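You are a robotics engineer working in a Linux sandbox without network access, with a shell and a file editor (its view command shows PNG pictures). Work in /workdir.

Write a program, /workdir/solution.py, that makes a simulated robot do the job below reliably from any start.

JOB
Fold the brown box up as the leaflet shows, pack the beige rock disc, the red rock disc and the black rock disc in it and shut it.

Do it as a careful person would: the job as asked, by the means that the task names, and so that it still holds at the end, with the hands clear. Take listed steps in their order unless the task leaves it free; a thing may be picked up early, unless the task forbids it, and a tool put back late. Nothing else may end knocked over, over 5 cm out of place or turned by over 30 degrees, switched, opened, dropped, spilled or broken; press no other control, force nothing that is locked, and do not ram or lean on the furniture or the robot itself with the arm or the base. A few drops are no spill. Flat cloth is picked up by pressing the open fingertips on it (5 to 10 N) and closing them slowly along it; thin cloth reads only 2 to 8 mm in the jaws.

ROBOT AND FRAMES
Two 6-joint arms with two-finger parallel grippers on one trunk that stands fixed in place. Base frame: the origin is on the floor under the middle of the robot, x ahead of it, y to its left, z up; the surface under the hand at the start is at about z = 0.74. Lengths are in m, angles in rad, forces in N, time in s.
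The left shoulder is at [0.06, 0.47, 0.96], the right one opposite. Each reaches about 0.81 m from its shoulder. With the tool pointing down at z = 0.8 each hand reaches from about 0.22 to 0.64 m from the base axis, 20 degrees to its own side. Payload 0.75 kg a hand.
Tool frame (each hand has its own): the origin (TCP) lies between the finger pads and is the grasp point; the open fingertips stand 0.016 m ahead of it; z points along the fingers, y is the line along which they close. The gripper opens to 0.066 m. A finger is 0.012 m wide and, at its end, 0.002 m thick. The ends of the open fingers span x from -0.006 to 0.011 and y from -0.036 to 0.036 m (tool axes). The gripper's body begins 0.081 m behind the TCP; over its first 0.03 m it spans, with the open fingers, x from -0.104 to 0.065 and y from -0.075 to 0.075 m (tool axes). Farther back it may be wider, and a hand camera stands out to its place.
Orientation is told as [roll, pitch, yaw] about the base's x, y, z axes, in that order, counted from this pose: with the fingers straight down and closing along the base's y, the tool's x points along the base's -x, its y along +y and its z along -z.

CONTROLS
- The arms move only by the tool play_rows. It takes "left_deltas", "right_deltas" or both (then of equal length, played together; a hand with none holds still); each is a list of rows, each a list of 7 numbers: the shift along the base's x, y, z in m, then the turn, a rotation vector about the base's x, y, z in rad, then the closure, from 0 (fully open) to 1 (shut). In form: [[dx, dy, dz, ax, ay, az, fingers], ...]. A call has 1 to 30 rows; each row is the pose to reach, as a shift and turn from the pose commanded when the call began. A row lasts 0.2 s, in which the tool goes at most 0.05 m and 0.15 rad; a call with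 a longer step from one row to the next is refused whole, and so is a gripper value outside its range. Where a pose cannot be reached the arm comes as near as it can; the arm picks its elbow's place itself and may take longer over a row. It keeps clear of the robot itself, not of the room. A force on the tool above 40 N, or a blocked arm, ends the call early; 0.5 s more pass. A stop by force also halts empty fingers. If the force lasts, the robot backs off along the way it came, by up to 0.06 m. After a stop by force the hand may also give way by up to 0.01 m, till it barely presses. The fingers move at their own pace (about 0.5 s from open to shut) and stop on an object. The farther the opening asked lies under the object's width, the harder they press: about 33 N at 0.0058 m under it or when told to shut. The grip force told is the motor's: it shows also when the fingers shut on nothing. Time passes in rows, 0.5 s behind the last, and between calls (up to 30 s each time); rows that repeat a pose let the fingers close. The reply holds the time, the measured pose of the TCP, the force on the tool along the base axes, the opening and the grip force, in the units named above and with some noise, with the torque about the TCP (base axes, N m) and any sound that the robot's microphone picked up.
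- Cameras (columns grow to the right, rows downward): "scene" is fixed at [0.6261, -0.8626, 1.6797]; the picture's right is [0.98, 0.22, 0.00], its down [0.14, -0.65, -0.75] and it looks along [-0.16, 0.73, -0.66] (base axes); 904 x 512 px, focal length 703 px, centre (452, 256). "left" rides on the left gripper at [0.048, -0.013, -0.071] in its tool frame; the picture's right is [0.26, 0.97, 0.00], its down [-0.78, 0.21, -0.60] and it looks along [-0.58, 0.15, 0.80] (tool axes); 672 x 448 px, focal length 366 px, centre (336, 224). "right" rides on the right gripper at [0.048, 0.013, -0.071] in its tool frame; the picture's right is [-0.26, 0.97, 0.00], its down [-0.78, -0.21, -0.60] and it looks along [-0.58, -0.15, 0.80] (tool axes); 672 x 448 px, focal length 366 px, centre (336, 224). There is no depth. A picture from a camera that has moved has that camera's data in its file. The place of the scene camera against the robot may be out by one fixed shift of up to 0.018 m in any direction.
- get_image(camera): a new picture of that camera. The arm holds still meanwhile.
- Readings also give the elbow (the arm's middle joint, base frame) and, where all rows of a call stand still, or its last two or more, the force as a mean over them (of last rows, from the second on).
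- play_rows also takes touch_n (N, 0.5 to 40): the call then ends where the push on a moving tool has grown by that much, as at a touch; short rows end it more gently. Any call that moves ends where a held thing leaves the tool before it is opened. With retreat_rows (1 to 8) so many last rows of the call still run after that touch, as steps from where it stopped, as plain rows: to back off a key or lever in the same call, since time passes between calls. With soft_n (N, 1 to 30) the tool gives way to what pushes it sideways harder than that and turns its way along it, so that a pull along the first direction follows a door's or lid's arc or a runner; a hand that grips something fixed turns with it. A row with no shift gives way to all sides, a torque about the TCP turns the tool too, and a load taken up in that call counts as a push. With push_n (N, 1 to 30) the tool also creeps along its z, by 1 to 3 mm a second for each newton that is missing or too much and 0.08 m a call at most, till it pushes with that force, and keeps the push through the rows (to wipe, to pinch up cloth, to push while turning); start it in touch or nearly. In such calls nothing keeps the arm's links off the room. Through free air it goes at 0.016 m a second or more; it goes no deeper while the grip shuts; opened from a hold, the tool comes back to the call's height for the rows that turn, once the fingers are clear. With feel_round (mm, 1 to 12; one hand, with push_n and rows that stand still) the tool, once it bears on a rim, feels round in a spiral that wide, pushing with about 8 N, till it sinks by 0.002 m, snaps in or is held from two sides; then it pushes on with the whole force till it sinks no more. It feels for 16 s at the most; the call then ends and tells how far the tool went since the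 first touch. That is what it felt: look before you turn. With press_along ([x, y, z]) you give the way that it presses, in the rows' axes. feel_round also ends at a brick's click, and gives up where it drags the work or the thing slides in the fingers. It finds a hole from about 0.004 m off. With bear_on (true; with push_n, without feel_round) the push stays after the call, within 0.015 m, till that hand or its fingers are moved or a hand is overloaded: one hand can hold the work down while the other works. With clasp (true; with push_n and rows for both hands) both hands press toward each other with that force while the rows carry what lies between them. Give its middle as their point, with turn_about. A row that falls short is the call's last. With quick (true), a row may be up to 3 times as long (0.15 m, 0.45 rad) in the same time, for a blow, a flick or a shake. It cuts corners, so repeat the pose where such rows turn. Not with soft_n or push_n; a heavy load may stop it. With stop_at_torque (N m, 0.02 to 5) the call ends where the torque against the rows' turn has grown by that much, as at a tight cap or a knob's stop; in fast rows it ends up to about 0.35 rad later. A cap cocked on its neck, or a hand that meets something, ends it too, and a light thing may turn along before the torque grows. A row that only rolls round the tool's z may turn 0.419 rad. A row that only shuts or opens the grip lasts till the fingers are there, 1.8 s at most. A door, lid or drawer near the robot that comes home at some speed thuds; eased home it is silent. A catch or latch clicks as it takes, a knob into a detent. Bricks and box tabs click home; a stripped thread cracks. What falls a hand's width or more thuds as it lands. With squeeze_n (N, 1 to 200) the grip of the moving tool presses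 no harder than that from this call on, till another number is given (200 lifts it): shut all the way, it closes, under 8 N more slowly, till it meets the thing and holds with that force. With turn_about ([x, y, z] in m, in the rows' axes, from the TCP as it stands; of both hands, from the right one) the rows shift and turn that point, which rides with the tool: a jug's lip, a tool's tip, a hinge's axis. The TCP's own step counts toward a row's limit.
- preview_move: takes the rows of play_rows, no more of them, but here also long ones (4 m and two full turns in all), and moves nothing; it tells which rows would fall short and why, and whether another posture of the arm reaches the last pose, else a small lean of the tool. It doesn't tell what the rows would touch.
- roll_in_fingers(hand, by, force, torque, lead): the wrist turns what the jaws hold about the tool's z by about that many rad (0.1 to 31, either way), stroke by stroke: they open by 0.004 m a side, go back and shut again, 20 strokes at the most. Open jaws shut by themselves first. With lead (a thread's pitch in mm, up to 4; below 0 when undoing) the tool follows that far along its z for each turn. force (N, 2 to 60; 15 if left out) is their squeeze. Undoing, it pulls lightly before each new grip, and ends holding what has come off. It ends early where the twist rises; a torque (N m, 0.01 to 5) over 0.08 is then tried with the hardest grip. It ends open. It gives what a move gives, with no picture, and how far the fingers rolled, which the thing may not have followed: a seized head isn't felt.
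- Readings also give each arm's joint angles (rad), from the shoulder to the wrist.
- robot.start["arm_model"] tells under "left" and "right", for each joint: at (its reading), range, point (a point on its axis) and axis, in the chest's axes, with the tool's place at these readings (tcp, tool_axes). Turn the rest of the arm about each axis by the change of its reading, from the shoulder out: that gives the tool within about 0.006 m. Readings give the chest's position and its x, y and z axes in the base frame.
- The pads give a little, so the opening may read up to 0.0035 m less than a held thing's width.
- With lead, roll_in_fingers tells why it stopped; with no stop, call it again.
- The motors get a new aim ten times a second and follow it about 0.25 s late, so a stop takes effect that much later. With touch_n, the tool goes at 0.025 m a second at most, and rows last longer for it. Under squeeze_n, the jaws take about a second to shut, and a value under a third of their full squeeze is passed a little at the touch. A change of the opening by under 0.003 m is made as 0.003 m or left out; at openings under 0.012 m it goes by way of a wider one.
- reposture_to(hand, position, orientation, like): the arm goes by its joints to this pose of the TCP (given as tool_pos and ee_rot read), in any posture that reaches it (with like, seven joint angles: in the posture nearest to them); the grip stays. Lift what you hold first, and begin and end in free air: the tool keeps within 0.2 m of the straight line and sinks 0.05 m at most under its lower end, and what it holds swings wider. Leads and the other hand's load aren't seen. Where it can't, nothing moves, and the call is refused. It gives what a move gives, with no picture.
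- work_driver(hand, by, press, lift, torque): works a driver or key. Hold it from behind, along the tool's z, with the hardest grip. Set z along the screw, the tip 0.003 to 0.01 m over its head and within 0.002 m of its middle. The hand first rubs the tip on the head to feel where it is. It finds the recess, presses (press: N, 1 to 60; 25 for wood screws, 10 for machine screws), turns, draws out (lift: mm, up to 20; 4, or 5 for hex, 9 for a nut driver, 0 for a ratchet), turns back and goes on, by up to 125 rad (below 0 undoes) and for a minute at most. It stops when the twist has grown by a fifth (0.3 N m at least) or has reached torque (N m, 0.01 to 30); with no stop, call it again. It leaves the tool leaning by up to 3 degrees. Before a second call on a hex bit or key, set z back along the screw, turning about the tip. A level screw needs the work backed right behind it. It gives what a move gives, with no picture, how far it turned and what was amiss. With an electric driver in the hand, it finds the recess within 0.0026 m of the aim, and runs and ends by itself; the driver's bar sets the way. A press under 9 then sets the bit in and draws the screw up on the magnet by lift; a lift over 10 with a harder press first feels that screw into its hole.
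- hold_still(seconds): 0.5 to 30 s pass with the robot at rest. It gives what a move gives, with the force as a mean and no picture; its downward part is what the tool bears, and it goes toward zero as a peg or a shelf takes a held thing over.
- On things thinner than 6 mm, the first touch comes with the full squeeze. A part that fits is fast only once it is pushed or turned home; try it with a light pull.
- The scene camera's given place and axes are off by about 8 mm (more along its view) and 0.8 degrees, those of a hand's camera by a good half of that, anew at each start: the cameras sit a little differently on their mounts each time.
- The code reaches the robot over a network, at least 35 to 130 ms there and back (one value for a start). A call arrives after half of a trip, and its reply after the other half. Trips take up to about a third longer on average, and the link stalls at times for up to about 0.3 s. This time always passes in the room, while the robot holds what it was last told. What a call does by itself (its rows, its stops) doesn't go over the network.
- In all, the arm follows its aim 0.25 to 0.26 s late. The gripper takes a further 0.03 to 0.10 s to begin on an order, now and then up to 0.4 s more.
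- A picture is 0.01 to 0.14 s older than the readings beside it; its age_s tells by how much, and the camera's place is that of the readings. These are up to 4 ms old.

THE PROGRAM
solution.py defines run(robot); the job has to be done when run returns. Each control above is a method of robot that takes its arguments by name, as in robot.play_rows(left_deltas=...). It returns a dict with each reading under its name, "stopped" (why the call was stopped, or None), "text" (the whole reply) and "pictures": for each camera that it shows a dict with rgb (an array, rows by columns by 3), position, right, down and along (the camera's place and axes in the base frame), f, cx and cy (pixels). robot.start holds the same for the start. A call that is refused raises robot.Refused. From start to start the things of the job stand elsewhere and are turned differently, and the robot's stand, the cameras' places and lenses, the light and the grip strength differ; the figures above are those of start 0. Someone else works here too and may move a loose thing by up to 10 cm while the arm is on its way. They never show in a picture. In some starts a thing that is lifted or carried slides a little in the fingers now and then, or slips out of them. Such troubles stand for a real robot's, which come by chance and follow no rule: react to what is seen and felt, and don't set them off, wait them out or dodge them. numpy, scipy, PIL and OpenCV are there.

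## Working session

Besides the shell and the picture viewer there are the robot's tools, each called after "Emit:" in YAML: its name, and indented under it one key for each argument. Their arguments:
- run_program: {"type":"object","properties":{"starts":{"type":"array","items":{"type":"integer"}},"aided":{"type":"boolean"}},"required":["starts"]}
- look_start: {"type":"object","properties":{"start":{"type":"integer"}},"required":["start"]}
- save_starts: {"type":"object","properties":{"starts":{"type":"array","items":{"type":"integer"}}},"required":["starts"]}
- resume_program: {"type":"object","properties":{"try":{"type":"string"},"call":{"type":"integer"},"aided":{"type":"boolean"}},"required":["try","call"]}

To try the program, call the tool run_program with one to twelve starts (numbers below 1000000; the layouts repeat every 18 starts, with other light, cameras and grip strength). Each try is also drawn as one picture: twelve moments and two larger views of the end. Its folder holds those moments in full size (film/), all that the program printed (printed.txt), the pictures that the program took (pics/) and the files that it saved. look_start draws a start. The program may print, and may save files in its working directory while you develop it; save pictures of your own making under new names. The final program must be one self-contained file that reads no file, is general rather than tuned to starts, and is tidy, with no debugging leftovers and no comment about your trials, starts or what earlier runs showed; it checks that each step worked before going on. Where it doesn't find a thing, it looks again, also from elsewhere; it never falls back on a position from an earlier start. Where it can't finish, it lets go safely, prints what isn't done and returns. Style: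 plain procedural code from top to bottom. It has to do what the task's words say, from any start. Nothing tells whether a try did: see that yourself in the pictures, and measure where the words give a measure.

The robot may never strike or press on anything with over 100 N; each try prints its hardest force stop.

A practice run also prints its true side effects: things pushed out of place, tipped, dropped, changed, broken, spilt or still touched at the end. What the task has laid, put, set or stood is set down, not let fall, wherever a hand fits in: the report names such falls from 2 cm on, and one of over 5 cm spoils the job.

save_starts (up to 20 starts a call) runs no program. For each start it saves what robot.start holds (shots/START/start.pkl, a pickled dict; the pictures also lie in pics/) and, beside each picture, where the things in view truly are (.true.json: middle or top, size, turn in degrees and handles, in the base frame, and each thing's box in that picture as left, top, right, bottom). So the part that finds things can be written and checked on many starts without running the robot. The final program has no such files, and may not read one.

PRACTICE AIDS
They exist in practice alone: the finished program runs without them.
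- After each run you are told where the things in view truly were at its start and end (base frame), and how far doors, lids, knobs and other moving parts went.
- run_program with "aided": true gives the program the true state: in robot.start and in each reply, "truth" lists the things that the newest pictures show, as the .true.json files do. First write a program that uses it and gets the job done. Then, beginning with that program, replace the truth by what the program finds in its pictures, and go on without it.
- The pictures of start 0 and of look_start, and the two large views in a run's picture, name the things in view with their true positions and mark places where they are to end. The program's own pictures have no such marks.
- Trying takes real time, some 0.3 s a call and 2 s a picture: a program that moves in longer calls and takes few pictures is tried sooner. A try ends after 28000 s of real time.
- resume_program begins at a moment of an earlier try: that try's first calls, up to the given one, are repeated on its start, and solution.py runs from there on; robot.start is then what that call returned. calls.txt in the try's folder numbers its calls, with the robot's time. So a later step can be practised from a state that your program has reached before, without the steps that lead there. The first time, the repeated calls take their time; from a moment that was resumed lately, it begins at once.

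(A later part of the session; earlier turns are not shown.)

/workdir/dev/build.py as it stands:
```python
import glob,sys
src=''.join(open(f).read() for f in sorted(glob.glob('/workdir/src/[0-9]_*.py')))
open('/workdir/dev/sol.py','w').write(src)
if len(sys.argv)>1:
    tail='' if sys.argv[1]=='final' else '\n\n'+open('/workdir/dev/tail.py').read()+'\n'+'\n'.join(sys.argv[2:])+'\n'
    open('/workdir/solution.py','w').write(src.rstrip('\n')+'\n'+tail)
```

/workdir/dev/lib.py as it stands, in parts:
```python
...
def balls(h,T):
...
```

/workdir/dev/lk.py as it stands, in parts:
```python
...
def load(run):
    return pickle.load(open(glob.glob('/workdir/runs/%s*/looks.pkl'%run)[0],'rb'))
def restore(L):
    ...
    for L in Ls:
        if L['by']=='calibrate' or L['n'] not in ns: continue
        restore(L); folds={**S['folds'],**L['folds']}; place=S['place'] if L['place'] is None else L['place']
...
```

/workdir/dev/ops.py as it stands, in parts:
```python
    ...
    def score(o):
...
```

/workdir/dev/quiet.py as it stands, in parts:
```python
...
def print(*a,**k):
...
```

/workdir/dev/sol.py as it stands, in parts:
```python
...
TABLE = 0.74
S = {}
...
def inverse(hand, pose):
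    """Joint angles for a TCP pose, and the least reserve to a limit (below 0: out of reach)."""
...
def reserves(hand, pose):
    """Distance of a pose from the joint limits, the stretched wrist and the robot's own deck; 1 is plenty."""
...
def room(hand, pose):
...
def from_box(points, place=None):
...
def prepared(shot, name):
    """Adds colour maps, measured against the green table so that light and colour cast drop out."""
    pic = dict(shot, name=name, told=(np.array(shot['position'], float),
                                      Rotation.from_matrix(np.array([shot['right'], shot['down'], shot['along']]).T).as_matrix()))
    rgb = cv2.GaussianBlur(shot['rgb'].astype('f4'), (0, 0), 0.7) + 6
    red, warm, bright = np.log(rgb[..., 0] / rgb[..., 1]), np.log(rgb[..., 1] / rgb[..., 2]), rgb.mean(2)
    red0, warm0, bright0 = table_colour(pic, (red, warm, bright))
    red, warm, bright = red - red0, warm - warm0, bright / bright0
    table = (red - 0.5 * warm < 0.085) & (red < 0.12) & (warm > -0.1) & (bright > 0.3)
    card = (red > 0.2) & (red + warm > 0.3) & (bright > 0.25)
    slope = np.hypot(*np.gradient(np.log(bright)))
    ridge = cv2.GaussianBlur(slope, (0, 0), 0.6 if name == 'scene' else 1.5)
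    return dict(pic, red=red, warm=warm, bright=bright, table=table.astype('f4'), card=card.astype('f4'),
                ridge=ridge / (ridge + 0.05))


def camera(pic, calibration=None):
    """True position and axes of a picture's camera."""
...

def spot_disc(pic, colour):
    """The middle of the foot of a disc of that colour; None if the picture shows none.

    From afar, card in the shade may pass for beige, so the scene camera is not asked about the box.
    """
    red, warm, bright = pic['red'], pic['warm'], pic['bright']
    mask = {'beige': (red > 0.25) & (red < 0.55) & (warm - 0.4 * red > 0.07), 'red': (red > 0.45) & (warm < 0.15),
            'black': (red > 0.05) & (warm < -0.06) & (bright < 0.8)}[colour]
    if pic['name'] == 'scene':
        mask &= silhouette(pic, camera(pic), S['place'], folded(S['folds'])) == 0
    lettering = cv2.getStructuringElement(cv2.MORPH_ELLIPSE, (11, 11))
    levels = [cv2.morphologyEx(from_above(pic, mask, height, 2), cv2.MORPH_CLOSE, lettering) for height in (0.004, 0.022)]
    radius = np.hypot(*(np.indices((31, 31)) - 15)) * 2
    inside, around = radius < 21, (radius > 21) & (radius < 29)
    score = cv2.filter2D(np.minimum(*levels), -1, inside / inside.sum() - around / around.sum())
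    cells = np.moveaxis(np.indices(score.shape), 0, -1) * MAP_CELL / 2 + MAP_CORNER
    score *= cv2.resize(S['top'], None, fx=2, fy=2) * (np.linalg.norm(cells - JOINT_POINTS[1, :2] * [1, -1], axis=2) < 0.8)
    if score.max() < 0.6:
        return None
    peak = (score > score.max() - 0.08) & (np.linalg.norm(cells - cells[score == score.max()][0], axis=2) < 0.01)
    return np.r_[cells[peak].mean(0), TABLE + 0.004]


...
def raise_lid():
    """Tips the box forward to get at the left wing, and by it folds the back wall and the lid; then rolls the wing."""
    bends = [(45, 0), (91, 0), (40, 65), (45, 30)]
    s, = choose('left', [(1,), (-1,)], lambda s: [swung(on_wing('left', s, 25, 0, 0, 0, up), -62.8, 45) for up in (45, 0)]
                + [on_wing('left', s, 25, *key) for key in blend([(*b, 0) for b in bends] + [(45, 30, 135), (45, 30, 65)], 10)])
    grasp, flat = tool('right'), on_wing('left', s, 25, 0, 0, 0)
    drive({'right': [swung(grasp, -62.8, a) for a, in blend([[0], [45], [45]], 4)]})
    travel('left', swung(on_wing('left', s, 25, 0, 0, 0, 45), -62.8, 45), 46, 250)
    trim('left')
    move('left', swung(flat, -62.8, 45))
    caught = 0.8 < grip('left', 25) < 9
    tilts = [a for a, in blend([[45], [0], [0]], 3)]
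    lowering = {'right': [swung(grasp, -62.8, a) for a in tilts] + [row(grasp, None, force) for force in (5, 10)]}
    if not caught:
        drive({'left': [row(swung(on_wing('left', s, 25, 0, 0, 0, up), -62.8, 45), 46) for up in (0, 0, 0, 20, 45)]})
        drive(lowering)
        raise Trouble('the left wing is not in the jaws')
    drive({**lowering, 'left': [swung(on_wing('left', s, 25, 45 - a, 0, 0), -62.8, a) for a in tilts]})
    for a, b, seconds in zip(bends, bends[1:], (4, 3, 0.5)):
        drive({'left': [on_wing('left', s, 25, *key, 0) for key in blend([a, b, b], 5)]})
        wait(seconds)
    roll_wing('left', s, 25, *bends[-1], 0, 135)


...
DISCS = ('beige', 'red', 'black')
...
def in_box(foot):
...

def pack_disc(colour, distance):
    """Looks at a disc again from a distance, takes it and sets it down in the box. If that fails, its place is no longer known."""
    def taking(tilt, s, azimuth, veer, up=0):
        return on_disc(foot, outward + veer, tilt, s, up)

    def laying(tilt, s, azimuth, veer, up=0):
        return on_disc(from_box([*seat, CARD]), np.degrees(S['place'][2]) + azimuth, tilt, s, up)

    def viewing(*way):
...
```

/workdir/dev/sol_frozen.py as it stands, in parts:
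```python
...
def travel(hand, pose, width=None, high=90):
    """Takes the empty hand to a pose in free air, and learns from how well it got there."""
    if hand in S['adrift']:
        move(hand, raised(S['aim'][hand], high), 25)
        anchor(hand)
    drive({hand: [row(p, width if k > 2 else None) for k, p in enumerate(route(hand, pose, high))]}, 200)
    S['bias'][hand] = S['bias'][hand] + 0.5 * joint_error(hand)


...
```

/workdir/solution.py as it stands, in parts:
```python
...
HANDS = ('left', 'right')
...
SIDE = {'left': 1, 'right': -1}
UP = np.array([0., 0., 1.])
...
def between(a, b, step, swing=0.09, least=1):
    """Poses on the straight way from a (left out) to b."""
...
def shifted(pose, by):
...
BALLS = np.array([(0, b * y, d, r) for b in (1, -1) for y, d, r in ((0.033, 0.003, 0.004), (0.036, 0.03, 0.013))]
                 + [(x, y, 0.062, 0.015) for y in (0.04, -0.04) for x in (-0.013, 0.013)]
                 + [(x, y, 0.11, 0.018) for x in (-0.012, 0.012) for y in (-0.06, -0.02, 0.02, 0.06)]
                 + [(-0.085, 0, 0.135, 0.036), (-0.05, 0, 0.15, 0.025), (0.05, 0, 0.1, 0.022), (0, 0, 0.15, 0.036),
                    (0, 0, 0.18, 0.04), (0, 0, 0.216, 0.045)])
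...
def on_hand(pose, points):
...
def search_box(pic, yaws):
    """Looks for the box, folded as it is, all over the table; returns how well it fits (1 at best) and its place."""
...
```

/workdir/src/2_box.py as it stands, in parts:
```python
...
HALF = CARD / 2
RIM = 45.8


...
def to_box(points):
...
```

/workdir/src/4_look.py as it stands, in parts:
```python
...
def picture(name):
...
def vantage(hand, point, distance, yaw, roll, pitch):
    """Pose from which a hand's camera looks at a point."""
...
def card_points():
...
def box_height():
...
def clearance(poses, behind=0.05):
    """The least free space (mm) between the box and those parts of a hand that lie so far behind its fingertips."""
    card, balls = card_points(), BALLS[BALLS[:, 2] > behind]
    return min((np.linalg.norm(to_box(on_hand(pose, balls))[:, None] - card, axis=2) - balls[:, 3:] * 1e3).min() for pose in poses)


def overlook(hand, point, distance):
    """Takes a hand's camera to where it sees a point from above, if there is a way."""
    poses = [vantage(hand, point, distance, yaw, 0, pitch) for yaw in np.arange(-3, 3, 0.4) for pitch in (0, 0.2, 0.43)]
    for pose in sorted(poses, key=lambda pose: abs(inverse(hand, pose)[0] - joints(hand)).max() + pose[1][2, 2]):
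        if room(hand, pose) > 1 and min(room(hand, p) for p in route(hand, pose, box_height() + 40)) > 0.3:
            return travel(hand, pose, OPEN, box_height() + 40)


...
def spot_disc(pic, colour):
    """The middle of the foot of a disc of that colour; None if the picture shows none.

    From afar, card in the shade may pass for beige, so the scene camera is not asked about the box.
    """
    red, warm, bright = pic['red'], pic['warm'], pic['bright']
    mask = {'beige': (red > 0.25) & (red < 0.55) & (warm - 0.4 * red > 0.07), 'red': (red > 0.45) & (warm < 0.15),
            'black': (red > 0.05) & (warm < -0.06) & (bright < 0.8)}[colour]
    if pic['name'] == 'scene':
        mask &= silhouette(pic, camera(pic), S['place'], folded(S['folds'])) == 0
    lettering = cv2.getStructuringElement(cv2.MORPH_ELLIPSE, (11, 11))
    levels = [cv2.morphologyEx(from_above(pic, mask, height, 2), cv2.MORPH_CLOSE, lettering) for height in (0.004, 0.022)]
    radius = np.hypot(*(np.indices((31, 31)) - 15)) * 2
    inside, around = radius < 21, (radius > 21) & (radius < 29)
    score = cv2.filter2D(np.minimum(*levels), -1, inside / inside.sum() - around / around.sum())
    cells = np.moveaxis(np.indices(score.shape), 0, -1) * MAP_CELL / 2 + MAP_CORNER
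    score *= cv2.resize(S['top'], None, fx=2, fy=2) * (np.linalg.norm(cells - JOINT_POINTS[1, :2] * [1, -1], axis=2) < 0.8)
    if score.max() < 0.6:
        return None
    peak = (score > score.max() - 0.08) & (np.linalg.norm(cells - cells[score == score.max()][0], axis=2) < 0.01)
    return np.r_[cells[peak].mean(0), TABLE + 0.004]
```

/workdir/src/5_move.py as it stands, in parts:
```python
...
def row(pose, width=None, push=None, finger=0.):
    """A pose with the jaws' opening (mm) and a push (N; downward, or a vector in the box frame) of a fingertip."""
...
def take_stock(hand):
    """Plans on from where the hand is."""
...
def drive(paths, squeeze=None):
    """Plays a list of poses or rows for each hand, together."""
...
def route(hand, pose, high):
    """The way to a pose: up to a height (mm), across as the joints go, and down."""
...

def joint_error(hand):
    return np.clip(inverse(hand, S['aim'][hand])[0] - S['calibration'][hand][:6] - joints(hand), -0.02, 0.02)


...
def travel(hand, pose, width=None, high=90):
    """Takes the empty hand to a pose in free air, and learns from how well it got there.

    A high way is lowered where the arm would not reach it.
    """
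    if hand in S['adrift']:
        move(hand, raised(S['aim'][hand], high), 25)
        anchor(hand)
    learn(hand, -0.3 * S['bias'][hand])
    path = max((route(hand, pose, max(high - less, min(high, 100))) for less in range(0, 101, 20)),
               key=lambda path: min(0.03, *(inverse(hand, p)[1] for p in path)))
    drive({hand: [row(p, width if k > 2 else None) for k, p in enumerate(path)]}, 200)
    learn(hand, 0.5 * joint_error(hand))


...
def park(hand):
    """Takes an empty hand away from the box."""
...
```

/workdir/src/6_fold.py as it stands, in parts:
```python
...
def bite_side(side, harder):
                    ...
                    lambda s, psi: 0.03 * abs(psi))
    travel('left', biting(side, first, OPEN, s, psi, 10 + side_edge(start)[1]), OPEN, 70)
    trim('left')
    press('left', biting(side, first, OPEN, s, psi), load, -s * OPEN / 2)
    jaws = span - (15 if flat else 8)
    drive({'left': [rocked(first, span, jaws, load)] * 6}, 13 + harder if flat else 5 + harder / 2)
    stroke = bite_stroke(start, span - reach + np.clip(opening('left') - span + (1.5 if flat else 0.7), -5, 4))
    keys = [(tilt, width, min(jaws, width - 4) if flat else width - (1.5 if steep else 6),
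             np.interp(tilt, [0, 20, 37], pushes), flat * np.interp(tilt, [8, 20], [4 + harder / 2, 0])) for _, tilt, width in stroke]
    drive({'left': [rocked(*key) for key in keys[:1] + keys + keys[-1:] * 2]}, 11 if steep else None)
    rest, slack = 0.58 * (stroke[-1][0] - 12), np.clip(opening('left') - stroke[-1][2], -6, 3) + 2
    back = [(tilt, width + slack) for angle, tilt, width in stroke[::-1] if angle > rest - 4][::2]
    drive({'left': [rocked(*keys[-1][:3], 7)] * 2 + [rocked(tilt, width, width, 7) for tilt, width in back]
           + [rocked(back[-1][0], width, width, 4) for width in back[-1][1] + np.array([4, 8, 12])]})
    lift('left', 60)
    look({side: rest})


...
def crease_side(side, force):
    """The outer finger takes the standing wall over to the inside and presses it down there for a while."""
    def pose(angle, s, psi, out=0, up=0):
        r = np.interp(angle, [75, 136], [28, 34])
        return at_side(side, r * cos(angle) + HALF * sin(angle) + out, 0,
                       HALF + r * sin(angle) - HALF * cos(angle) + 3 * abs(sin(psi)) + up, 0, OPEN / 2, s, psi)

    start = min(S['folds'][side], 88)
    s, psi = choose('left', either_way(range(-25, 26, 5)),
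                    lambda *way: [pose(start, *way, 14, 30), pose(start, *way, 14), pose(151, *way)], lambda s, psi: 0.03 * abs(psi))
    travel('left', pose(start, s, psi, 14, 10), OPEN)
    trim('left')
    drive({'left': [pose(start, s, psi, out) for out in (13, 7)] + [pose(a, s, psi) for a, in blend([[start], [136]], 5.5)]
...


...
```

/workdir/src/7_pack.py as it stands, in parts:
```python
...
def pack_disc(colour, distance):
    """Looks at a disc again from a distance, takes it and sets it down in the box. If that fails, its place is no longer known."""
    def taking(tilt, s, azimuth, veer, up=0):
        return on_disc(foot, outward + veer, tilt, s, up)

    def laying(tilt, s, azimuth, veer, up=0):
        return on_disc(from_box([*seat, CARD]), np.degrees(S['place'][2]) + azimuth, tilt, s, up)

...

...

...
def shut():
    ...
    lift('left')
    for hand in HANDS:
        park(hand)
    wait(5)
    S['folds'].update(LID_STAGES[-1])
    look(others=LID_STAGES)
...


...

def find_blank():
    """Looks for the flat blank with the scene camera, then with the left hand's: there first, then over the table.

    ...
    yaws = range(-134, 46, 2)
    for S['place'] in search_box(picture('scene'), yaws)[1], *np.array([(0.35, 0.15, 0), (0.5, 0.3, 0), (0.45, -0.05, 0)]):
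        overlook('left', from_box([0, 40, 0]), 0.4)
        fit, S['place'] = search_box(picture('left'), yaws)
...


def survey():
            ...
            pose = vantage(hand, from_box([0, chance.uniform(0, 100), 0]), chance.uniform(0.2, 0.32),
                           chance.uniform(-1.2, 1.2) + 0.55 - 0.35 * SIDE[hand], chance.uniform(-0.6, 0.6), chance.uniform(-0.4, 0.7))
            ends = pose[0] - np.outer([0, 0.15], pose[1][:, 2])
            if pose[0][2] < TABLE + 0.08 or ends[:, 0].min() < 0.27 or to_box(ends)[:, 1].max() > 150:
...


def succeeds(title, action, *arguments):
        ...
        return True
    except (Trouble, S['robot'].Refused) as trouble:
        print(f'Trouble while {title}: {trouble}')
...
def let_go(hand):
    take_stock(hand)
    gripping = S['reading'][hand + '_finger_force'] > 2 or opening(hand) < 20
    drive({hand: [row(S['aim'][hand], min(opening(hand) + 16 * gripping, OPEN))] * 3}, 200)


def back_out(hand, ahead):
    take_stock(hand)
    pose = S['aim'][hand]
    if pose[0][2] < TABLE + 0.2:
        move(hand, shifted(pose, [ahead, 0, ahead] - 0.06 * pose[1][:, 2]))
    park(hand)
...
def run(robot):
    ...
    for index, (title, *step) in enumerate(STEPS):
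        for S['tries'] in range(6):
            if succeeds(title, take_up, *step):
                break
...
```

View /workdir/v.png

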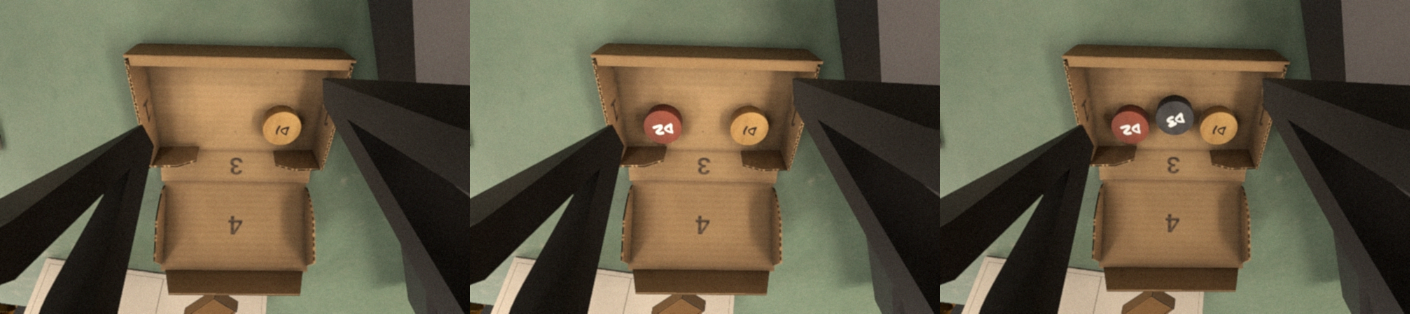

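```bash
cd /workdir; cat > dev/beige.py <<'EOF'
from lk import *
import re,inspect,warnings
warnings.simplefilter('ignore')
base=inspect.getsource(sol.spot_disc).replace("    if score.max() < 0.6:\n        return None\n","").replace("return np.r_[cells[peak].mean(0), TABLE + 0.004]","return np.r_[cells[peak].mean(0), TABLE + 0.004],score.max()")
V={'now':base,
   'blur1.5':base.replace("red, warm, bright = pic['red'], pic['warm'], pic['bright']","red, warm, bright = (cv2.GaussianBlur(pic[k], (0, 0), 0.3 if pic['name'] == 'scene' else 1.5) for k in ('red', 'warm', 'bright'))")}
V['blur+.08']=V['blur1.5'].replace('> 0.07','> 0.08')
V['blur+red.2']=V['blur1.5'].replace('red > 0.25','red > 0.2')
F={}
for k,v in V.items():
    exec(v.replace('def spot_disc','def spot_score'),sol.__dict__); F[k]=sol.spot_score
R={}
for d in sorted(glob.glob('/workdir/runs/12[079]_*')):
    Ls=pickle.load(open(d+'/looks.pkl','rb')); n=0
    for L in Ls:
        if L['by']=='calibrate': continue
        restore(L)
        packing=L['by']=='pack_disc'
        if not packing and not (S['folds']['back']>15 and not S['discs'] and S['folds']['left wing']>80): continue
        for s in L['shots'][:8]:
            if s['name']=='scene' or (s['name']=='left' and packing): continue
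            pic=prepared(dict(s,rgb=cv2.imdecode(s['png'],1)),s['name'])
            high=camera(pic)[0][2]>0.93
            for k,f in F.items():
                for c in ('beige','red','black'):
                    foot,sc=f(pic,c)
                    if s['name']=='left': kind='neg-left-in' if in_box(foot) else 'left-out'
                    else: kind=('high' if high else 'low')+('-in' if in_box(foot) else '-out')
                    R.setdefault((c,kind,k),[]).append(sc)
np.set_printoptions(precision=2)
for k in sorted(R): print(k,len(R[k]),np.percentile(R[k],[0,5,15,50,85,95,100]))
EOF
cd dev; timeout 570 python3 beige.py 2>&1 | cut -c1-170
```

```text
('beige', 'high-in', 'blur+.08') 41 [0.65 0.74 0.75 0.77 0.81 0.83 0.87]
('beige', 'high-in', 'blur+red.2') 42 [0.48 0.68 0.72 0.74 0.76 0.78 0.81]
('beige', 'high-in', 'blur1.5') 42 [0.48 0.68 0.72 0.74 0.76 0.78 0.81]
('beige', 'high-in', 'now') 42 [0.43 0.52 0.67 0.73 0.75 0.77 0.78]
('beige', 'high-out', 'blur+.08') 1 [0.3 0.3 0.3 0.3 0.3 0.3 0.3]
('beige', 'left-out', 'blur+.08') 65 [0.   0.   0.   0.36 0.61 0.68 0.72]
('beige', 'left-out', 'blur+red.2') 71 [0.   0.   0.08 0.39 0.63 0.7  0.76]
('beige', 'left-out', 'blur1.5') 71 [0.   0.   0.08 0.39 0.63 0.7  0.76]
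('beige', 'left-out', 'now') 79 [0.   0.01 0.15 0.43 0.68 0.76 0.81]
('beige', 'low-in', 'blur+.08') 9 [0.3  0.37 0.48 0.57 0.6  0.6  0.6 ]
('beige', 'low-in', 'blur+red.2') 9 [0.31 0.37 0.49 0.57 0.59 0.6  0.6 ]
('beige', 'low-in', 'blur1.5') 9 [0.31 0.37 0.49 0.57 0.59 0.6  0.6 ]
('beige', 'low-in', 'now') 8 [0.31 0.37 0.48 0.53 0.55 0.55 0.56]
('beige', 'low-out', 'blur+.08') 47 [0.   0.   0.   0.   0.87 0.9  0.92]
('beige', 'low-out', 'blur+red.2') 47 [0.   0.   0.   0.   0.89 0.91 0.92]
('beige', 'low-out', 'blur1.5') 47 [0.   0.   0.   0.   0.89 0.91 0.92]
('beige', 'low-out', 'now') 48 [0.   0.   0.   0.   0.89 0.91 0.93]
('beige', 'neg-left-in', 'blur+.08') 43 [0.   0.01 0.02 0.14 0.27 0.32 0.63]
('beige', 'neg-left-in', 'blur+red.2') 37 [0.   0.01 0.03 0.15 0.29 0.39 0.63]
('beige', 'neg-left-in', 'blur1.5') 37 [0.   0.01 0.03 0.15 0.29 0.39 0.63]
('beige', 'neg-left-in', 'now') 29 [0.04 0.05 0.11 0.23 0.35 0.42 0.45]
('black', 'high-in', 'blur+.08') 15 [0.73 0.73 0.74 0.75 0.78 0.78 0.79]
('black', 'high-in', 'blur+red.2') 15 [0.73 0.73 0.74 0.75 0.78 0.78 0.79]
('black', 'high-in', 'blur1.5') 15 [0.73 0.73 0.74 0.75 0.78 0.78 0.79]
('black', 'high-in', 'now') 15 [0.76 0.76 0.76 0.77 0.81 0.81 0.81]
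('black', 'high-out', 'blur+.08') 27 [0.42 0.43 0.44 0.49 0.55 0.78 0.92]
('black', 'high-out', 'blur+red.2') 27 [0.42 0.43 0.44 0.49 0.55 0.78 0.92]
('black', 'high-out', 'blur1.5') 27 [0.42 0.43 0.44 0.49 0.55 0.78 0.92]
('black', 'high-out', 'now') 27 [0.39 0.42 0.43 0.46 0.52 0.76 0.95]
('black', 'left-out', 'blur+.08') 108 [0.   0.31 0.35 0.48 0.6  0.78 0.86]
('black', 'left-out', 'blur+red.2') 108 [0.   0.31 0.35 0.48 0.6  0.78 0.86]
('black', 'left-out', 'blur1.5') 108 [0.   0.31 0.35 0.48 0.6  0.78 0.86]
('black', 'left-out', 'now') 107 [0.   0.31 0.37 0.47 0.8  0.86 0.9 ]
('black', 'low-in', 'blur+.08') 1 [0. 0. 0. 0. 0. 0. 0.]
('black', 'low-in', 'blur+red.2') 1 [0. 0. 0. 0. 0. 0. 0.]
('black', 'low-in', 'blur1.5') 1 [0. 0. 0. 0. 0. 0. 0.]
('black', 'low-out', 'blur+.08') 55 [0.   0.   0.   0.49 0.9  0.93 0.97]
('black', 'low-out', 'blur+red.2') 55 [0.   0.   0.   0.49 0.9  0.93 0.97]
('black', 'low-out', 'blur1.5') 55 [0.   0.   0.   0.49 0.9  0.93 0.97]
('black', 'low-out', 'now') 56 [0.   0.   0.01 0.46 0.91 0.94 0.96]
('black', 'neg-left-in', 'now') 1 [0.47 0.47 0.47 0.47 0.47 0.47 0.47]
('red', 'high-in', 'blur+.08') 25 [0.86 0.88 0.89 0.91 0.92 0.92 0.94]
('red', 'high-in', 'blur+red.2') 25 [0.86 0.88 0.89 0.91 0.92 0.92 0.94]
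('red', 'high-in', 'blur1.5') 25 [0.86 0.88 0.89 0.91 0.92 0.92 0.94]
('red', 'high-in', 'now') 25 [0.88 0.88 0.9  0.91 0.92 0.92 0.92]
('red', 'high-out', 'blur+.08') 17 [0.   0.   0.   0.   0.   0.17 0.87]
('red', 'high-out', 'blur+red.2') 17 [0.   0.   0.   0.   0.   0.17 0.87]
('red', 'high-out', 'blur1.5') 17 [0.   0.   0.   0.   0.   0.17 0.87]
('red', 'high-out', 'now') 17 [0.   0.   0.   0.   0.   0.18 0.89]
('red', 'left-out', 'blur+.08') 108 [0.   0.   0.   0.   0.52 0.72 0.78]
('red', 'left-out', 'blur+red.2') 108 [0.   0.   0.   0.   0.52 0.72 0.78]
('red', 'left-out', 'blur1.5') 108 [0.   0.   0.   0.   0.52 0.72 0.78]
('red', 'left-out', 'now') 108 [0.   0.   0.   0.   0.64 0.79 0.82]
('red', 'low-in', 'blur+.08') 5 [0.75 0.77 0.81 0.89 0.91 0.92 0.92]
('red', 'low-in', 'blur+red.2') 5 [0.75 0.77 0.81 0.89 0.91 0.92 0.92]
('red', 'low-in', 'blur1.5') 5 [0.75 0.77 0.81 0.89 0.91 0.92 0.92]
('red', 'low-in', 'now') 5 [0.75 0.77 0.81 0.88 0.92 0.92 0.92]
('red', 'low-out', 'blur+.08') 51 [0.   0.   0.   0.02 0.9  0.92 0.94]
('red', 'low-out', 'blur+red.2') 51 [0.   0.   0.   0.02 0.9  0.92 0.94]
('red', 'low-out', 'blur1.5') 51 [0.   0.   0.   0.02 0.9  0.92 0.94]
('red', 'low-out', 'now') 51 [0.   0.   0.   0.02 0.91 0.93 0.96]
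```

```bash
cd /workdir; python3 - <<'EOF'
p='src/5_move.py'; s=open(p).read()
s=s.replace('''def joint_error(hand):''','''def reachable_route(hand, pose, high):
    """The same, but a high way is lowered where the arm would not reach it."""
    return max((route(hand, pose, max(high - less, min(high, 100))) for less in range(0, 101, 20)),
               key=lambda path: min(0.03, *(inverse(hand, p)[1] for p in path)))


def joint_error(hand):''')
s=s.replace('''    """Takes the empty hand to a pose in free air, and learns from how well it got there.

    A high way is lowered where the arm would not reach it.
    """
''','''    """Takes the empty hand to a pose in free air, and learns from how well it got there."""
''')
s=s.replace('''    path = max((route(hand, pose, max(high - less, min(high, 100))) for less in range(0, 101, 20)),
               key=lambda path: min(0.03, *(inverse(hand, p)[1] for p in path)))
    drive({hand: [row(p, width if k > 2 else None) for k, p in enumerate(path)]}, 200)''','''    drive({hand: [row(p, width if k > 2 else None) for k, p in enumerate(reachable_route(hand, pose, high))]}, 200)''')
open(p,'w').write(s)
p='src/4_look.py'; s=open(p).read()
s=s.replace("min(room(hand, p) for p in route(hand, pose, box_height() + 40)) > 0.3","min(room(hand, p) for p in reachable_route(hand, pose, box_height() + 40)) > 0.3")
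s=s.replace("    red, warm, bright = pic['red'], pic['warm'], pic['bright']\n","    red, warm, bright = (cv2.GaussianBlur(pic[k], (0, 0), 0.3 if pic['name'] == 'scene' else 1.5) for k in ('red', 'warm', 'bright'))\n")
s=s.replace("(warm - 0.4 * red > 0.07)","(warm - 0.4 * red > 0.08)")
open(p,'w').write(s)
EOF
cd dev; python3 build.py; cat > t1.py <<'EOF'
from lk import *
import inspect,warnings
S.update(pickle.load(open('/workdir/runs/129_start201/states.pkl','rb'))[373])
print(inverse('right',S['aim']['right']), reserves('right',S['aim']['right']), room('right',S['aim']['right']), box_height())
poses=[vantage('right', from_box([0,0,0]), 0.3, yaw, 0, pitch) for yaw in np.arange(-3, 3, 0.4) for pitch in (0, 0.2, 0.43)]
for p in poses:
    if room('right',p)>1:
        r=reachable_route('right',p,box_height()+40); print(np.array([reserves('right',q) for q in r]).min(0), min(room('right',q) for q in r), min(room('right',q) for q in route('right',p,box_height()+40)))
base=inspect.getsource(sol.spot_disc).replace("    if score.max() < 0.6:\n        return None\n","").replace("return np.r_[cells[peak].mean(0), TABLE + 0.004]","return np.r_[cells[peak].mean(0), TABLE + 0.004],score.max()")
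exec(base.replace('def spot_disc','def a'),sol.__dict__); exec(base.replace('def spot_disc','def b').replace('> 0.08)','> 0.07)'),sol.__dict__)
for d in sorted(glob.glob('/workdir/runs/12[079]_*')):
    for L in pickle.load(open(d+'/looks.pkl','rb')):
        if L['by']=='take_up' and L['state']['folds']['flap']>50 and not L['state']['discs']:
            restore(L); s=L['shots'][0]; pic=prepared(dict(s,rgb=cv2.imdecode(s['png'],1)),'scene')
            print(d[-12:],['%.2f'%sol.a(pic,c)[1] for c in DISCS],'%.2f'%sol.b(pic,'beige')[1]); break
EOF
python3 t1.py
```

```text
(array([ 1.2,  1.1,  0.6, -0. ,  1.2,  0.1]), np.float64(0.13216414795286457)) (np.float64(2.20273579921441), np.float64(7.175662075296527), np.float64(8.902629076061174), np.float64(3.5007778463682193)) 2.20273579921441 124.3526546402249
[0.7 7.7 7.7 4.1] 0.7420346340052768 0.03857204393263129
[0.7 6.8 8.  4.1] 0.7420346340052768 0.03857204393263129
[0.7 6.  8.7 4.1] 0.7420346340052768 0.03857204393263129
[0.7 6.3 8.6 4.1] 0.7420346340052768 0.03857204393263129
[0.7 7.6 8.  4.1] 0.7420346340052768 0.03857204393263129
[0.7 7.7 8.9 4.1] 0.7420346340052768 0.03857204393263129
[0.7 7.7 8.9 4.1] 0.7420346340052768 0.03857204393263129
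[0.7 7.7 8.9 4.1] 0.7420346340052768 0.03857204393263129
[0.7 7.7 8.9 4.1] 0.7420346340052768 0.03857204393263129
[0.7 7.7 8.9 4.1] 0.7420346340052768 0.03857204393263129
120_start119 ['0.77', '0.86', '0.89'] 0.79
120_start121 ['0.74', '0.85', '0.84'] 0.77
127_start202 ['0.76', '0.85', '0.84'] 0.78
127_start204 ['0.70', '0.82', '0.87'] 0.72
127_start210 ['0.80', '0.87', '0.87'] 0.82
127_start214 ['0.67', '0.79', '0.88'] 0.70
127_start215 ['0.72', '0.84', '0.86'] 0.74
129_start200 ['0.61', '0.78', '0.83'] 0.64
129_start201 ['0.73', '0.83', '0.88'] 0.75
129_start203 ['0.75', '0.84', '0.87'] 0.77
129_start205 ['0.78', '0.83', '0.88'] 0.80
129_start206 ['0.67', '0.73', '0.87'] 0.70
129_start207 ['0.79', '0.83', '0.87'] 0.81
129_start208 ['0.79', '0.88', '0.92'] 0.80
129_start209 ['0.66', '0.74', '0.83'] 0.68
```

```bash
cd /workdir; python3 - <<'EOF'
p='src/4_look.py'; s=open(p).read()
s=s.replace("""    red, warm, bright = (cv2.GaussianBlur(pic[k], (0, 0), 0.3 if pic['name'] == 'scene' else 1.5) for k in ('red', 'warm', 'bright'))
    mask = {'beige': (red > 0.25) & (red < 0.55) & (warm - 0.4 * red > 0.08), 'red': (red > 0.45) & (warm < 0.15),
""","""    blur, yellow = (0.3, 0.07) if pic['name'] == 'scene' else (1.5, 0.08)
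    red, warm, bright = (cv2.GaussianBlur(pic[k], (0, 0), blur) for k in ('red', 'warm', 'bright'))
    mask = {'beige': (red > 0.25) & (red < 0.55) & (warm - 0.4 * red > yellow), 'red': (red > 0.45) & (warm < 0.15),
""")
open(p,'w').write(s)
p='src/7_pack.py'; s=open(p).read()
s=s.replace("""    for S['place'] in search_box(picture('scene'), yaws)[1], *np.array([(0.35, 0.15, 0), (0.5, 0.3, 0), (0.45, -0.05, 0)]):
        overlook(""","""    for place in [search_box(picture('scene'), yaws)[1], *np.array([(0.35, 0.15, 0), (0.5, 0.3, 0), (0.45, -0.05, 0)])]:
        S['place'] = place
        overlook(""")
s=s.replace('''    find_blank()
    pics, chance''','''    for hand in HANDS:
        park(hand)
    find_blank()
    pics, chance''')
s=s.replace('''        take_stock(hand)
    for hand in HANDS:
        park(hand)


# The steps''','''        take_stock(hand)


# The steps''')
s=s.replace("except (Trouble, S['robot'].Refused) as trouble:","except (Trouble, S['robot'].Refused, np.linalg.LinAlgError) as trouble:")
s=s.replace('''        for S['tries'] in range(6):
            if succeeds''','''        for tries in range(6):
            S['tries'] = tries
            if succeeds''')
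s=s.replace('''    """Looks at a disc again from a distance, takes it and sets it down in the box. If that fails, its place is no longer known."""
''','''    """Looks at a disc again from a distance, takes it and sets it down in the box.

    If that fails, its place is no longer known.
    """
''')
open(p,'w').write(s)
p='src/5_move.py'; s=open(p).read()
s=s.replace('''    pose = S['aim'][hand]
    drive({hand: [pose] * 2 + [row(pose, width)] * (0 if width is None else 3) + between(pose, shifted(pose, UP * by * 1e-3), 0.016)})''',
'''    pose = S['aim'][hand]
    release = [pose] * 2 + [row(pose, width)] * (0 if width is None else 3)
    drive({hand: release + between(pose, shifted(pose, UP * by * 1e-3), 0.016)})''')
s=s.replace('''def reachable_route(hand, pose, high):
    """The same, but a high way is lowered where the arm would not reach it."""''','''def reachable_route(hand, pose, high):
    """The way to a pose, lowered where the arm would not reach so high."""''')
open(p,'w').write(s)
EOF
python3 dev/build.py final; python3 -m pyflakes solution.py 2>&1 | head; awk '{ if (length($0)>130) print FILENAME": "FNR": "length($0) }' solution.py; python3 - <<'EOF'
import ast,re,collections
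src=open('/workdir/solution.py').read(); t=ast.parse(src)
names=[n.name for n in t.body if isinstance(n,(ast.FunctionDef,ast.ClassDef))]+[x.id for n in t.body if isinstance(n,ast.Assign) for tg in n.targets for x in ast.walk(tg) if isinstance(x,ast.Name)]
use=collections.Counter(x.id for x in ast.walk(t) if isinstance(x,ast.Name) and isinstance(x.ctx,ast.Load))
print('unused',[n for n in names if not use[n]], 'dups',[n for n,c in collections.Counter(names).items() if c>1])
print([l.strip() for l in src.split('\n') if l.strip().startswith('#') and '-----' not in l or '  # ' in l])
print(re.findall(r'open\(|truth|pickle|print\(.*',src))
EOF
```

```text
python3.13: No module named pyflakes
solution.py: 620: 131
solution.py: 1109: 134
solution.py: 1140: 133
solution.py: 1651: 134
unused ['run', 'RIM'] dups []
['FRICTION = np.array([2, 13.5, 5.5, 2.5, 2.5, 2]) * 1e-3     # rad by which each joint trails its command', "GIVE = np.array([0, 3, 1.8, 12, 6, 70]) * 1e-3              # rad of sag for each N m of the arm's weight", 'STIFFNESS = np.array([57, 265, 227, 50, 55, 25.])           # N m / rad', '# The hand as corner points and as balls (x, y, distance behind the fingertips[, radius]).', '# For each piece of work: the panels that lie flat then, and where the box has to be for both arms to reach all of it.', '# That is where a x + b y + c yaw + d > 0 (mm, degrees) for each of its (a, b, c, d); the sum is about the mm to spare.', "# At the left, near the shoulder, the joints' friction adds much to the reading that the force stop goes by.", '# The steps, each with the hinges that it may move and the states in which it may leave them if it is broken off.']
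['print(names, place):', "print(['base'], S['place']), 3000)", "print(f'Trouble while {title}: {trouble}')", "print('Not done: ' + ', '.join(undone[0] for undone in STEPS[index:]))", "print('The box is folded, packed and shut.')"]
```

```bash
cd /workdir; python3 - <<'EOF'
import glob
def sub(p,a,b):
    s=open(p).read(); assert a in s,(p,a); open(p,'w').write(s.replace(a,b))
sub('src/2_box.py','RIM = 45.8\n','')
sub('src/4_look.py','''    card, balls = card_points(), BALLS[BALLS[:, 2] > behind]
    return min((np.linalg.norm(to_box(on_hand(pose, balls))[:, None] - card, axis=2) - balls[:, 3:] * 1e3).min() for pose in poses)''',
'''    card, balls = card_points(), BALLS[BALLS[:, 2] > behind]
    return min((np.linalg.norm(to_box(on_hand(pose, balls))[:, None] - card, axis=2) - balls[:, 3:] * 1e3).min()
               for pose in poses)''')
sub('src/6_fold.py','''             np.interp(tilt, [0, 20, 37], pushes), flat * np.interp(tilt, [8, 20], [4 + harder / 2, 0])) for _, tilt, width in stroke]''',
'''             np.interp(tilt, [0, 20, 37], pushes), flat * np.interp(tilt, [8, 20], [4 + harder / 2, 0]))
            for _, tilt, width in stroke]''')
sub('src/6_fold.py','''                    lambda *way: [pose(start, *way, 14, 30), pose(start, *way, 14), pose(151, *way)], lambda s, psi: 0.03 * abs(psi))''',
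'''                    lambda *way: [pose(start, *way, 14, 30), pose(start, *way, 14), pose(151, *way)],
                    lambda s, psi: 0.03 * abs(psi))''')
sub('src/7_pack.py','''                           chance.uniform(-1.2, 1.2) + 0.55 - 0.35 * SIDE[hand], chance.uniform(-0.6, 0.6), chance.uniform(-0.4, 0.7))''',
'''                           chance.uniform(-1.2, 1.2) + 0.55 - 0.35 * SIDE[hand], chance.uniform(-0.6, 0.6),
                           chance.uniform(-0.4, 0.7))''')
EOF
python3 dev/build.py final; cp solution.py dev/final_v1.py; wc -l solution.py; (cd dev; timeout 300 python3 dry4.py 3 6 | head -3); python3 -c "import ast;ast.parse(open('/workdir/solution.py').read())"; tail -45 solution.py
```

```text
1754 solution.py
3 sim 655 calls 231
6 sim 689 calls 243
('left', 'bite_side/stand_side/fold_sides') 4 worst (6, array([ 45.,   5., 254.,   5.,  45.])) body 45
    S.clear()
    S.update(robot=robot, reading=robot.start, clicks=0, tries=0, green={}, folds=dict.fromkeys(HINGES, 0.), adrift=set(),
             place=np.array([0.35, 0.1, 0]), top=np.zeros(MAP_SIZE, np.uint8), things=np.zeros(MAP_SIZE, np.uint8), discs={},
             calibration={'left': np.zeros(12), 'right': np.zeros(12), 'scene': np.zeros(6)}, aim={}, bent={}, command={},
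             width=dict.fromkeys(HANDS, OPEN), bias=dict.fromkeys(HANDS, np.zeros(6)), sense=dict.fromkeys(HANDS, np.zeros(6)))
    lose_commands()
    for hand in HANDS:
        take_stock(hand)


# The steps, each with the hinges that it may move and the states in which it may leave them if it is broken off.
SIDE_HINGES = [name for name in HINGES if name in HANDS or 'ear' in name]
LID_HINGES = ['back', 'lid', 'flap', 'left wing', 'right wing']
FRONT_STAGES = [{'front': a, 'top': b, 'inner': c} for a, b, c in ((30, 0, 0), (52, 35, 65), (89, 70, 107))]
BACK_STAGES = [{'back': a, 'lid': b} for a, b in ((20, 0), (45, 0), (43, 25))]
LID_STAGES = [{'back': a, 'lid': b, 'flap': c} for a, b, c in ((45, 30, 62), (55, 50, 62), (85, 68, 62), (88, 91, 87))]
STEPS = (('finding the blank', survey, [], []),
         ('folding the sides', fold_sides, SIDE_HINGES, []),
         ('folding the ears', fold_ears, SIDE_HINGES, []),
         ('folding the front wall', fold_front, SIDE_HINGES + ['front'], FRONT_STAGES),
         ('folding the back wall', fold_back, LID_HINGES, BACK_STAGES),
         ('folding the wings and the flap', fold_lid, LID_HINGES, []),
         ('packing the discs', pack, LID_HINGES, []),
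         ('shutting the box', shut, LID_HINGES, LID_STAGES))


def take_up(step, loose, stages):
    S['loose'] = loose
    if loose:
        look(free=S['tries'] > 0, others=stages if S['tries'] else [])
    step()


def run(robot):
    begin(robot)
    for index, (title, *step) in enumerate(STEPS):
        for tries in range(6):
            S['tries'] = tries
            if succeeds(title, take_up, *step):
                break
            withdraw()
        else:
            print('Not done: ' + ', '.join(undone[0] for undone in STEPS[index:]))
            return
    print('The box is folded, packed and shut.')
```

Emit:
run_program:
  starts: [301,302,303,306,307,308,312,313,316,322]

```text
start 301: the program ran to its end; ended at 925 s after 438 calls; force stops 0; side effects: none; picture: runs/130_start301/film.png
truly, at the start (base frame, m): brown box middle [0.374, 0.08, 0.741], turned -28.0 degrees; rock disc middle [0.608, -0.094, 0.753], turned 174.0 degrees; brown box inside top [0.375, 0.081, 0.743], turned -28.0 degrees; rock disc middle [0.62, -0.173, 0.753], turned -171.0 degrees; rock disc middle [0.632, -0.252, 0.753], turned -156.0 degrees; brown box back wall middle [0.413, 0.153, 0.741], turned to -0.0 degrees (shut 90.0, open 0.0); brown box lid middle [0.45, 0.222, 0.741], turned to -0.0 degrees (shut 90.0, open 0.0); brown box left back ear middle [0.309, 0.209, 0.741], turned to 0.0 degrees (shut 90.0, open 0.0); brown box left lid wing middle [0.357, 0.275, 0.741], turned to 0.0 degrees (shut 90.0, open 0.0); brown box left side middle [0.27, 0.136, 0.741], turned to 0.0 degrees (shut 90.0, open 0.0); brown box right back ear middle [0.517, 0.097, 0.741], turned to 0.0 degrees (shut 90.0, open 0.0); brown box lid flap middle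 [0.485, 0.287, 0.741], turned to 0.0 degrees (shut 90.0, open 0.0); brown box right lid wing middle [0.547, 0.173, 0.741], turned to 0.0 degrees (shut 90.0, open 0.0); brown box front wall middle [0.334, 0.007, 0.741], turned to -0.0 degrees (shut 90.0, open 0.0); brown box right side middle [0.478, 0.024, 0.741], turned to 0.0 degrees (shut 90.0, open 0.0); brown box left front ear middle [0.23, 0.061, 0.741], turned to -0.0 degrees (shut 90.0, open 0.0)
truly, at the end (base frame, m): brown box inside top [0.325, 0.097, 0.743], turned -24.0 degrees; brown box back wall middle [0.35, 0.153, 0.763], turned to 87.3 degrees (shut 90.0, open 0.0); brown box left lid wing middle [0.243, 0.137, 0.766], turned to 91.6 degrees (shut 90.0, open 0.0); brown box lid middle [0.327, 0.102, 0.781], turned to 95.7 degrees (shut 90.0, open 0.0); brown box left side middle [0.237, 0.134, 0.763], turned to 91.5 degrees (shut 90.0, open 0.0); brown box wall top middle [0.301, 0.042, 0.784], turned to 90.8 degrees (shut 90.0, open 0.0); brown box right lid wing middle [0.411, 0.063, 0.766], turned to 90.3 degrees (shut 90.0, open 0.0); brown box right side middle [0.413, 0.057, 0.763], turned to 89.8 degrees (shut 90.0, open 0.0); brown box lid flap middle [0.304, 0.049, 0.761], turned to 83.7 degrees (shut 90.0, open 0.0); brown box inner wall middle [0.303, 0.045, 0.763], turned to 88.3 degrees (shut 90.0, open 0.0); brown box front wall middle [0.3, 0.039, 0.763], turned to 89.3 degrees (shut 90.0, open 0.0)
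truly, parts that move: brown box back wall turns from 90 (shut) to 0 (open) degrees: -0 at the start, -0.4 to 90.6 on the way, 87.3 at the end; brown box lid turns from 90 (shut) to 0 (open) degrees: -0 at the start, -0.2 to 95.7 on the way, 95.7 at the end; brown box left back ear turns from 90 (shut) to 0 (open) degrees: 0 at the start, -46 to 153.8 on the way, 89.4 at the end; brown box left lid wing turns from 90 (shut) to 0 (open) degrees: 0 at the start, -1.2 to 164.1 on the way, 91.6 at the end; brown box left side turns from 90 (shut) to 0 (open) degrees: 0 at the start, 0 to 152.8 on the way, 91.5 at the end; brown box right back ear turns from 90 (shut) to 0 (open) degrees: 0 at the start, -47.6 to 150.5 on the way, 89.3 at the end; brown box lid flap turns from 90 (shut) to 0 (open) degrees: 0 at the start, -15.5 to 109.4 on the way, 83.7 at the end; brown box right lid wing turns from 90 (shut) to 0 (open) degrees: 0 at the start, -0.3 to 118.4 on the way, 90.3 at the end
The box is folded, packed and shut.

start 302: the program ran to its end; ended at 962 s after 467 calls; force stops 1, the hardest at 40 N; side effects: none; picture: runs/130_start302/film.png
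truly, at the start (base frame, m): brown box middle [0.313, 0.075, 0.741], turned -62.0 degrees; rock disc middle [0.487, -0.065, 0.753], turned -168.0 degrees; brown box inside top [0.314, 0.076, 0.743], turned -62.0 degrees; rock disc middle [0.524, -0.136, 0.753], turned -153.0 degrees; rock disc middle [0.56, -0.207, 0.753], turned -138.0 degrees; brown box right front ear middle [0.294, -0.069, 0.741], turned to -0.0 degrees (shut 90.0, open 0.0); brown box front wall middle [0.24, 0.036, 0.741], turned to -0.0 degrees (shut 90.0, open 0.0); disc tray middle [0.524, -0.136, 0.744], turned -153.0 degrees; brown box right side middle [0.369, -0.029, 0.741], turned to 0.0 degrees (shut 90.0, open 0.0); brown box wall top middle [0.218, 0.024, 0.741], turned to -0.0 degrees (shut 90.0, open 0.0); brown box inner wall middle [0.196, 0.012, 0.741], turned to -0.0 degrees (shut 90.0, open 0.0); brown box back wall middle [0.386, 0.114, 0.741], turned to -0.0 degrees (shut 90.0, open 0.0); brown box left side middle [0.257, 0.179, 0.741], turned to 0.0 degrees (shut 90.0, open 0.0); brown box left front ear middle [0.182, 0.139, 0.741], turned to -0.0 degrees (shut 90.0, open 0.0); brown box left back ear middle [0.33, 0.218, 0.741], turned to 0.0 degrees (shut 90.0, open 0.0); brown box right back ear middle [0.441, 0.01, 0.741], turned to 0.0 degrees (shut 90.0, open 0.0)
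truly, at the end (base frame, m): brown box middle [0.33, 0.043, 0.741], turned -24.0 degrees; rock disc middle [0.291, 0.088, 0.752], turned -146.0 degrees; brown box inside top [0.331, 0.044, 0.743], turned -24.0 degrees; rock disc middle [0.385, 0.046, 0.752], turned -122.0 degrees; rock disc middle [0.335, 0.057, 0.752], turned -99.0 degrees; brown box lid flap middle [0.372, 0.135, 0.895], turned to 61.7 degrees (shut 90.0, open 0.0); brown box left lid wing middle [0.28, 0.162, 0.834], turned to 81.0 degrees (shut 90.0, open 0.0); brown box lid middle [0.372, 0.136, 0.828], turned to 31.1 degrees (shut 90.0, open 0.0); brown box right lid wing middle [0.45, 0.085, 0.834], turned to 90.5 degrees (shut 90.0, open 0.0); brown box left back ear middle [0.288, 0.126, 0.763], turned to 89.3 degrees (shut 90.0, open 0.0); disc box leaflet middle [0.656, 0.424, 0.873], turned -52.0 degrees; brown box back wall middle [0.361, 0.112, 0.757], turned to 47.0 degrees (shut 90.0, open 0.0); brown box left side middle [0.242, 0.082, 0.763], turned to 89.4 degrees (shut 90.0, open 0.0); brown box right back ear middle [0.42, 0.067, 0.763], turned to 86.2 degrees (shut 90.0, open 0.0); disc tray middle [0.527, -0.14, 0.744], turned -153.0 degrees
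truly, parts that move: brown box right front ear turns from 90 (shut) to 0 (open) degrees: -0 at the start, -48.3 to 145.6 on the way, 89.6 at the end; brown box front wall turns from 90 (shut) to 0 (open) degrees: -0 at the start, -1.6 to 90.7 on the way, 89.3 at the end; brown box right side turns from 90 (shut) to 0 (open) degrees: 0 at the start, 0 to 154 on the way, 89.7 at the end; brown box wall top turns from 90 (shut) to 0 (open) degrees: -0 at the start, -0.2 to 98.6 on the way, 93.3 at the end; brown box inner wall turns from 90 (shut) to 0 (open) degrees: -0 at the start, -0 to 109.1 on the way, 85.7 at the end; brown box back wall turns from 90 (shut) to 0 (open) degrees: -0 at the start, -0.3 to 86.5 on the way, 47 at the end; brown box left side turns from 90 (shut) to 0 (open) degrees: 0 at the start, 0 to 151.9 on the way, 89.4 at the end; brown box left front ear turns from 90 (shut) to 0 (open) degrees: -0 at the start, -42 to 146.1 on the way, 89.6 at the end
Trouble while shutting the box: stopped in row 5 (left hand): the force on the tool passed its limit at 40 N (the readings are from after the stop) (hand on the other arm); the commanded pose is now the measured one
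Trouble while shutting the box: the left arm has no room to work here
Trouble while shutting the box: the left arm has no room to work here
Trouble while shutting the box: the left arm has no room to work here
Trouble while shutting the box: the left arm has no room to work here
Trouble while shutting the box: the left arm has no room to work here
Not done: shutting the box

start 303: the program ran to its end; ended at 951 s after 466 calls; force stops 0; side effects: none; picture: runs/130_start303/film.png
truly, at the start (base frame, m): brown box middle [0.329, 0.18, 0.741], turned -47.0 degrees; rock disc middle [0.538, -0.204, 0.753], turned 10.0 degrees; brown box inside top [0.33, 0.181, 0.743], turned -47.0 degrees; rock disc middle [0.503, -0.132, 0.753], turned 25.0 degrees; rock disc middle [0.469, -0.059, 0.753], turned 40.0 degrees; brown box back wall middle [0.389, 0.237, 0.741], turned to -0.0 degrees (shut 90.0, open 0.0); brown box right side middle [0.41, 0.094, 0.741], turned to 0.0 degrees (shut 90.0, open 0.0); brown box right back ear middle [0.47, 0.151, 0.741], turned to 0.0 degrees (shut 90.0, open 0.0); brown box front wall middle [0.268, 0.123, 0.741], turned to -0.0 degrees (shut 90.0, open 0.0); brown box lid middle [0.446, 0.291, 0.741], turned to -0.0 degrees (shut 90.0, open 0.0); brown box left side middle [0.247, 0.266, 0.741], turned to 0.0 degrees (shut 90.0, open 0.0); brown box left back ear middle [0.308, 0.323, 0.741], turned to 0.0 degrees (shut 90.0, open 0.0); brown box wall top middle [0.25, 0.106, 0.741], turned to -0.0 degrees (shut 90.0, open 0.0); brown box right lid wing middle [0.522, 0.215, 0.741], turned to 0.0 degrees (shut 90.0, open 0.0); brown box right front ear middle [0.348, 0.036, 0.741], turned to -0.0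 degrees (shut 90.0, open 0.0); brown box inner wall middle [0.232, 0.089, 0.741], turned to 0.0 degrees (shut 90.0, open 0.0)
truly, at the end (base frame, m): brown box inside top [0.318, 0.105, 0.743], turned -25.0 degrees; brown box back wall middle [0.344, 0.161, 0.763], turned to 87.2 degrees (shut 90.0, open 0.0); brown box left lid wing middle [0.236, 0.146, 0.766], turned to 90.2 degrees (shut 90.0, open 0.0); brown box lid middle [0.321, 0.11, 0.782], turned to 95.4 degrees (shut 90.0, open 0.0); brown box left side middle [0.23, 0.143, 0.763], turned to 91.5 degrees (shut 90.0, open 0.0); disc box leaflet middle [0.675, 0.469, 0.873], turned -35.0 degrees; brown box wall top middle [0.293, 0.05, 0.785], turned to 89.9 degrees (shut 90.0, open 0.0); brown box right lid wing middle [0.404, 0.07, 0.766], turned to 89.5 degrees (shut 90.0, open 0.0); brown box left front ear middle [0.231, 0.079, 0.762], turned to 89.6 degrees (shut 90.0, open 0.0); disc tray middle [0.503, -0.132, 0.744], turned 25.0 degrees; brown box lid flap middle [0.297, 0.058, 0.762], turned to 84.1 degrees (shut 90.0, open 0.0); brown box right side middle [0.406, 0.064, 0.763], turned to 89.7 degrees (shut 90.0, open 0.0); brown box inner wall middle [0.295, 0.054, 0.763], turned to 89.2 degrees (shut 90.0, open 0.0); brown box front wall middle [0.292, 0.047, 0.763], turned to 89.3 degrees (shut 90.0, open 0.0)
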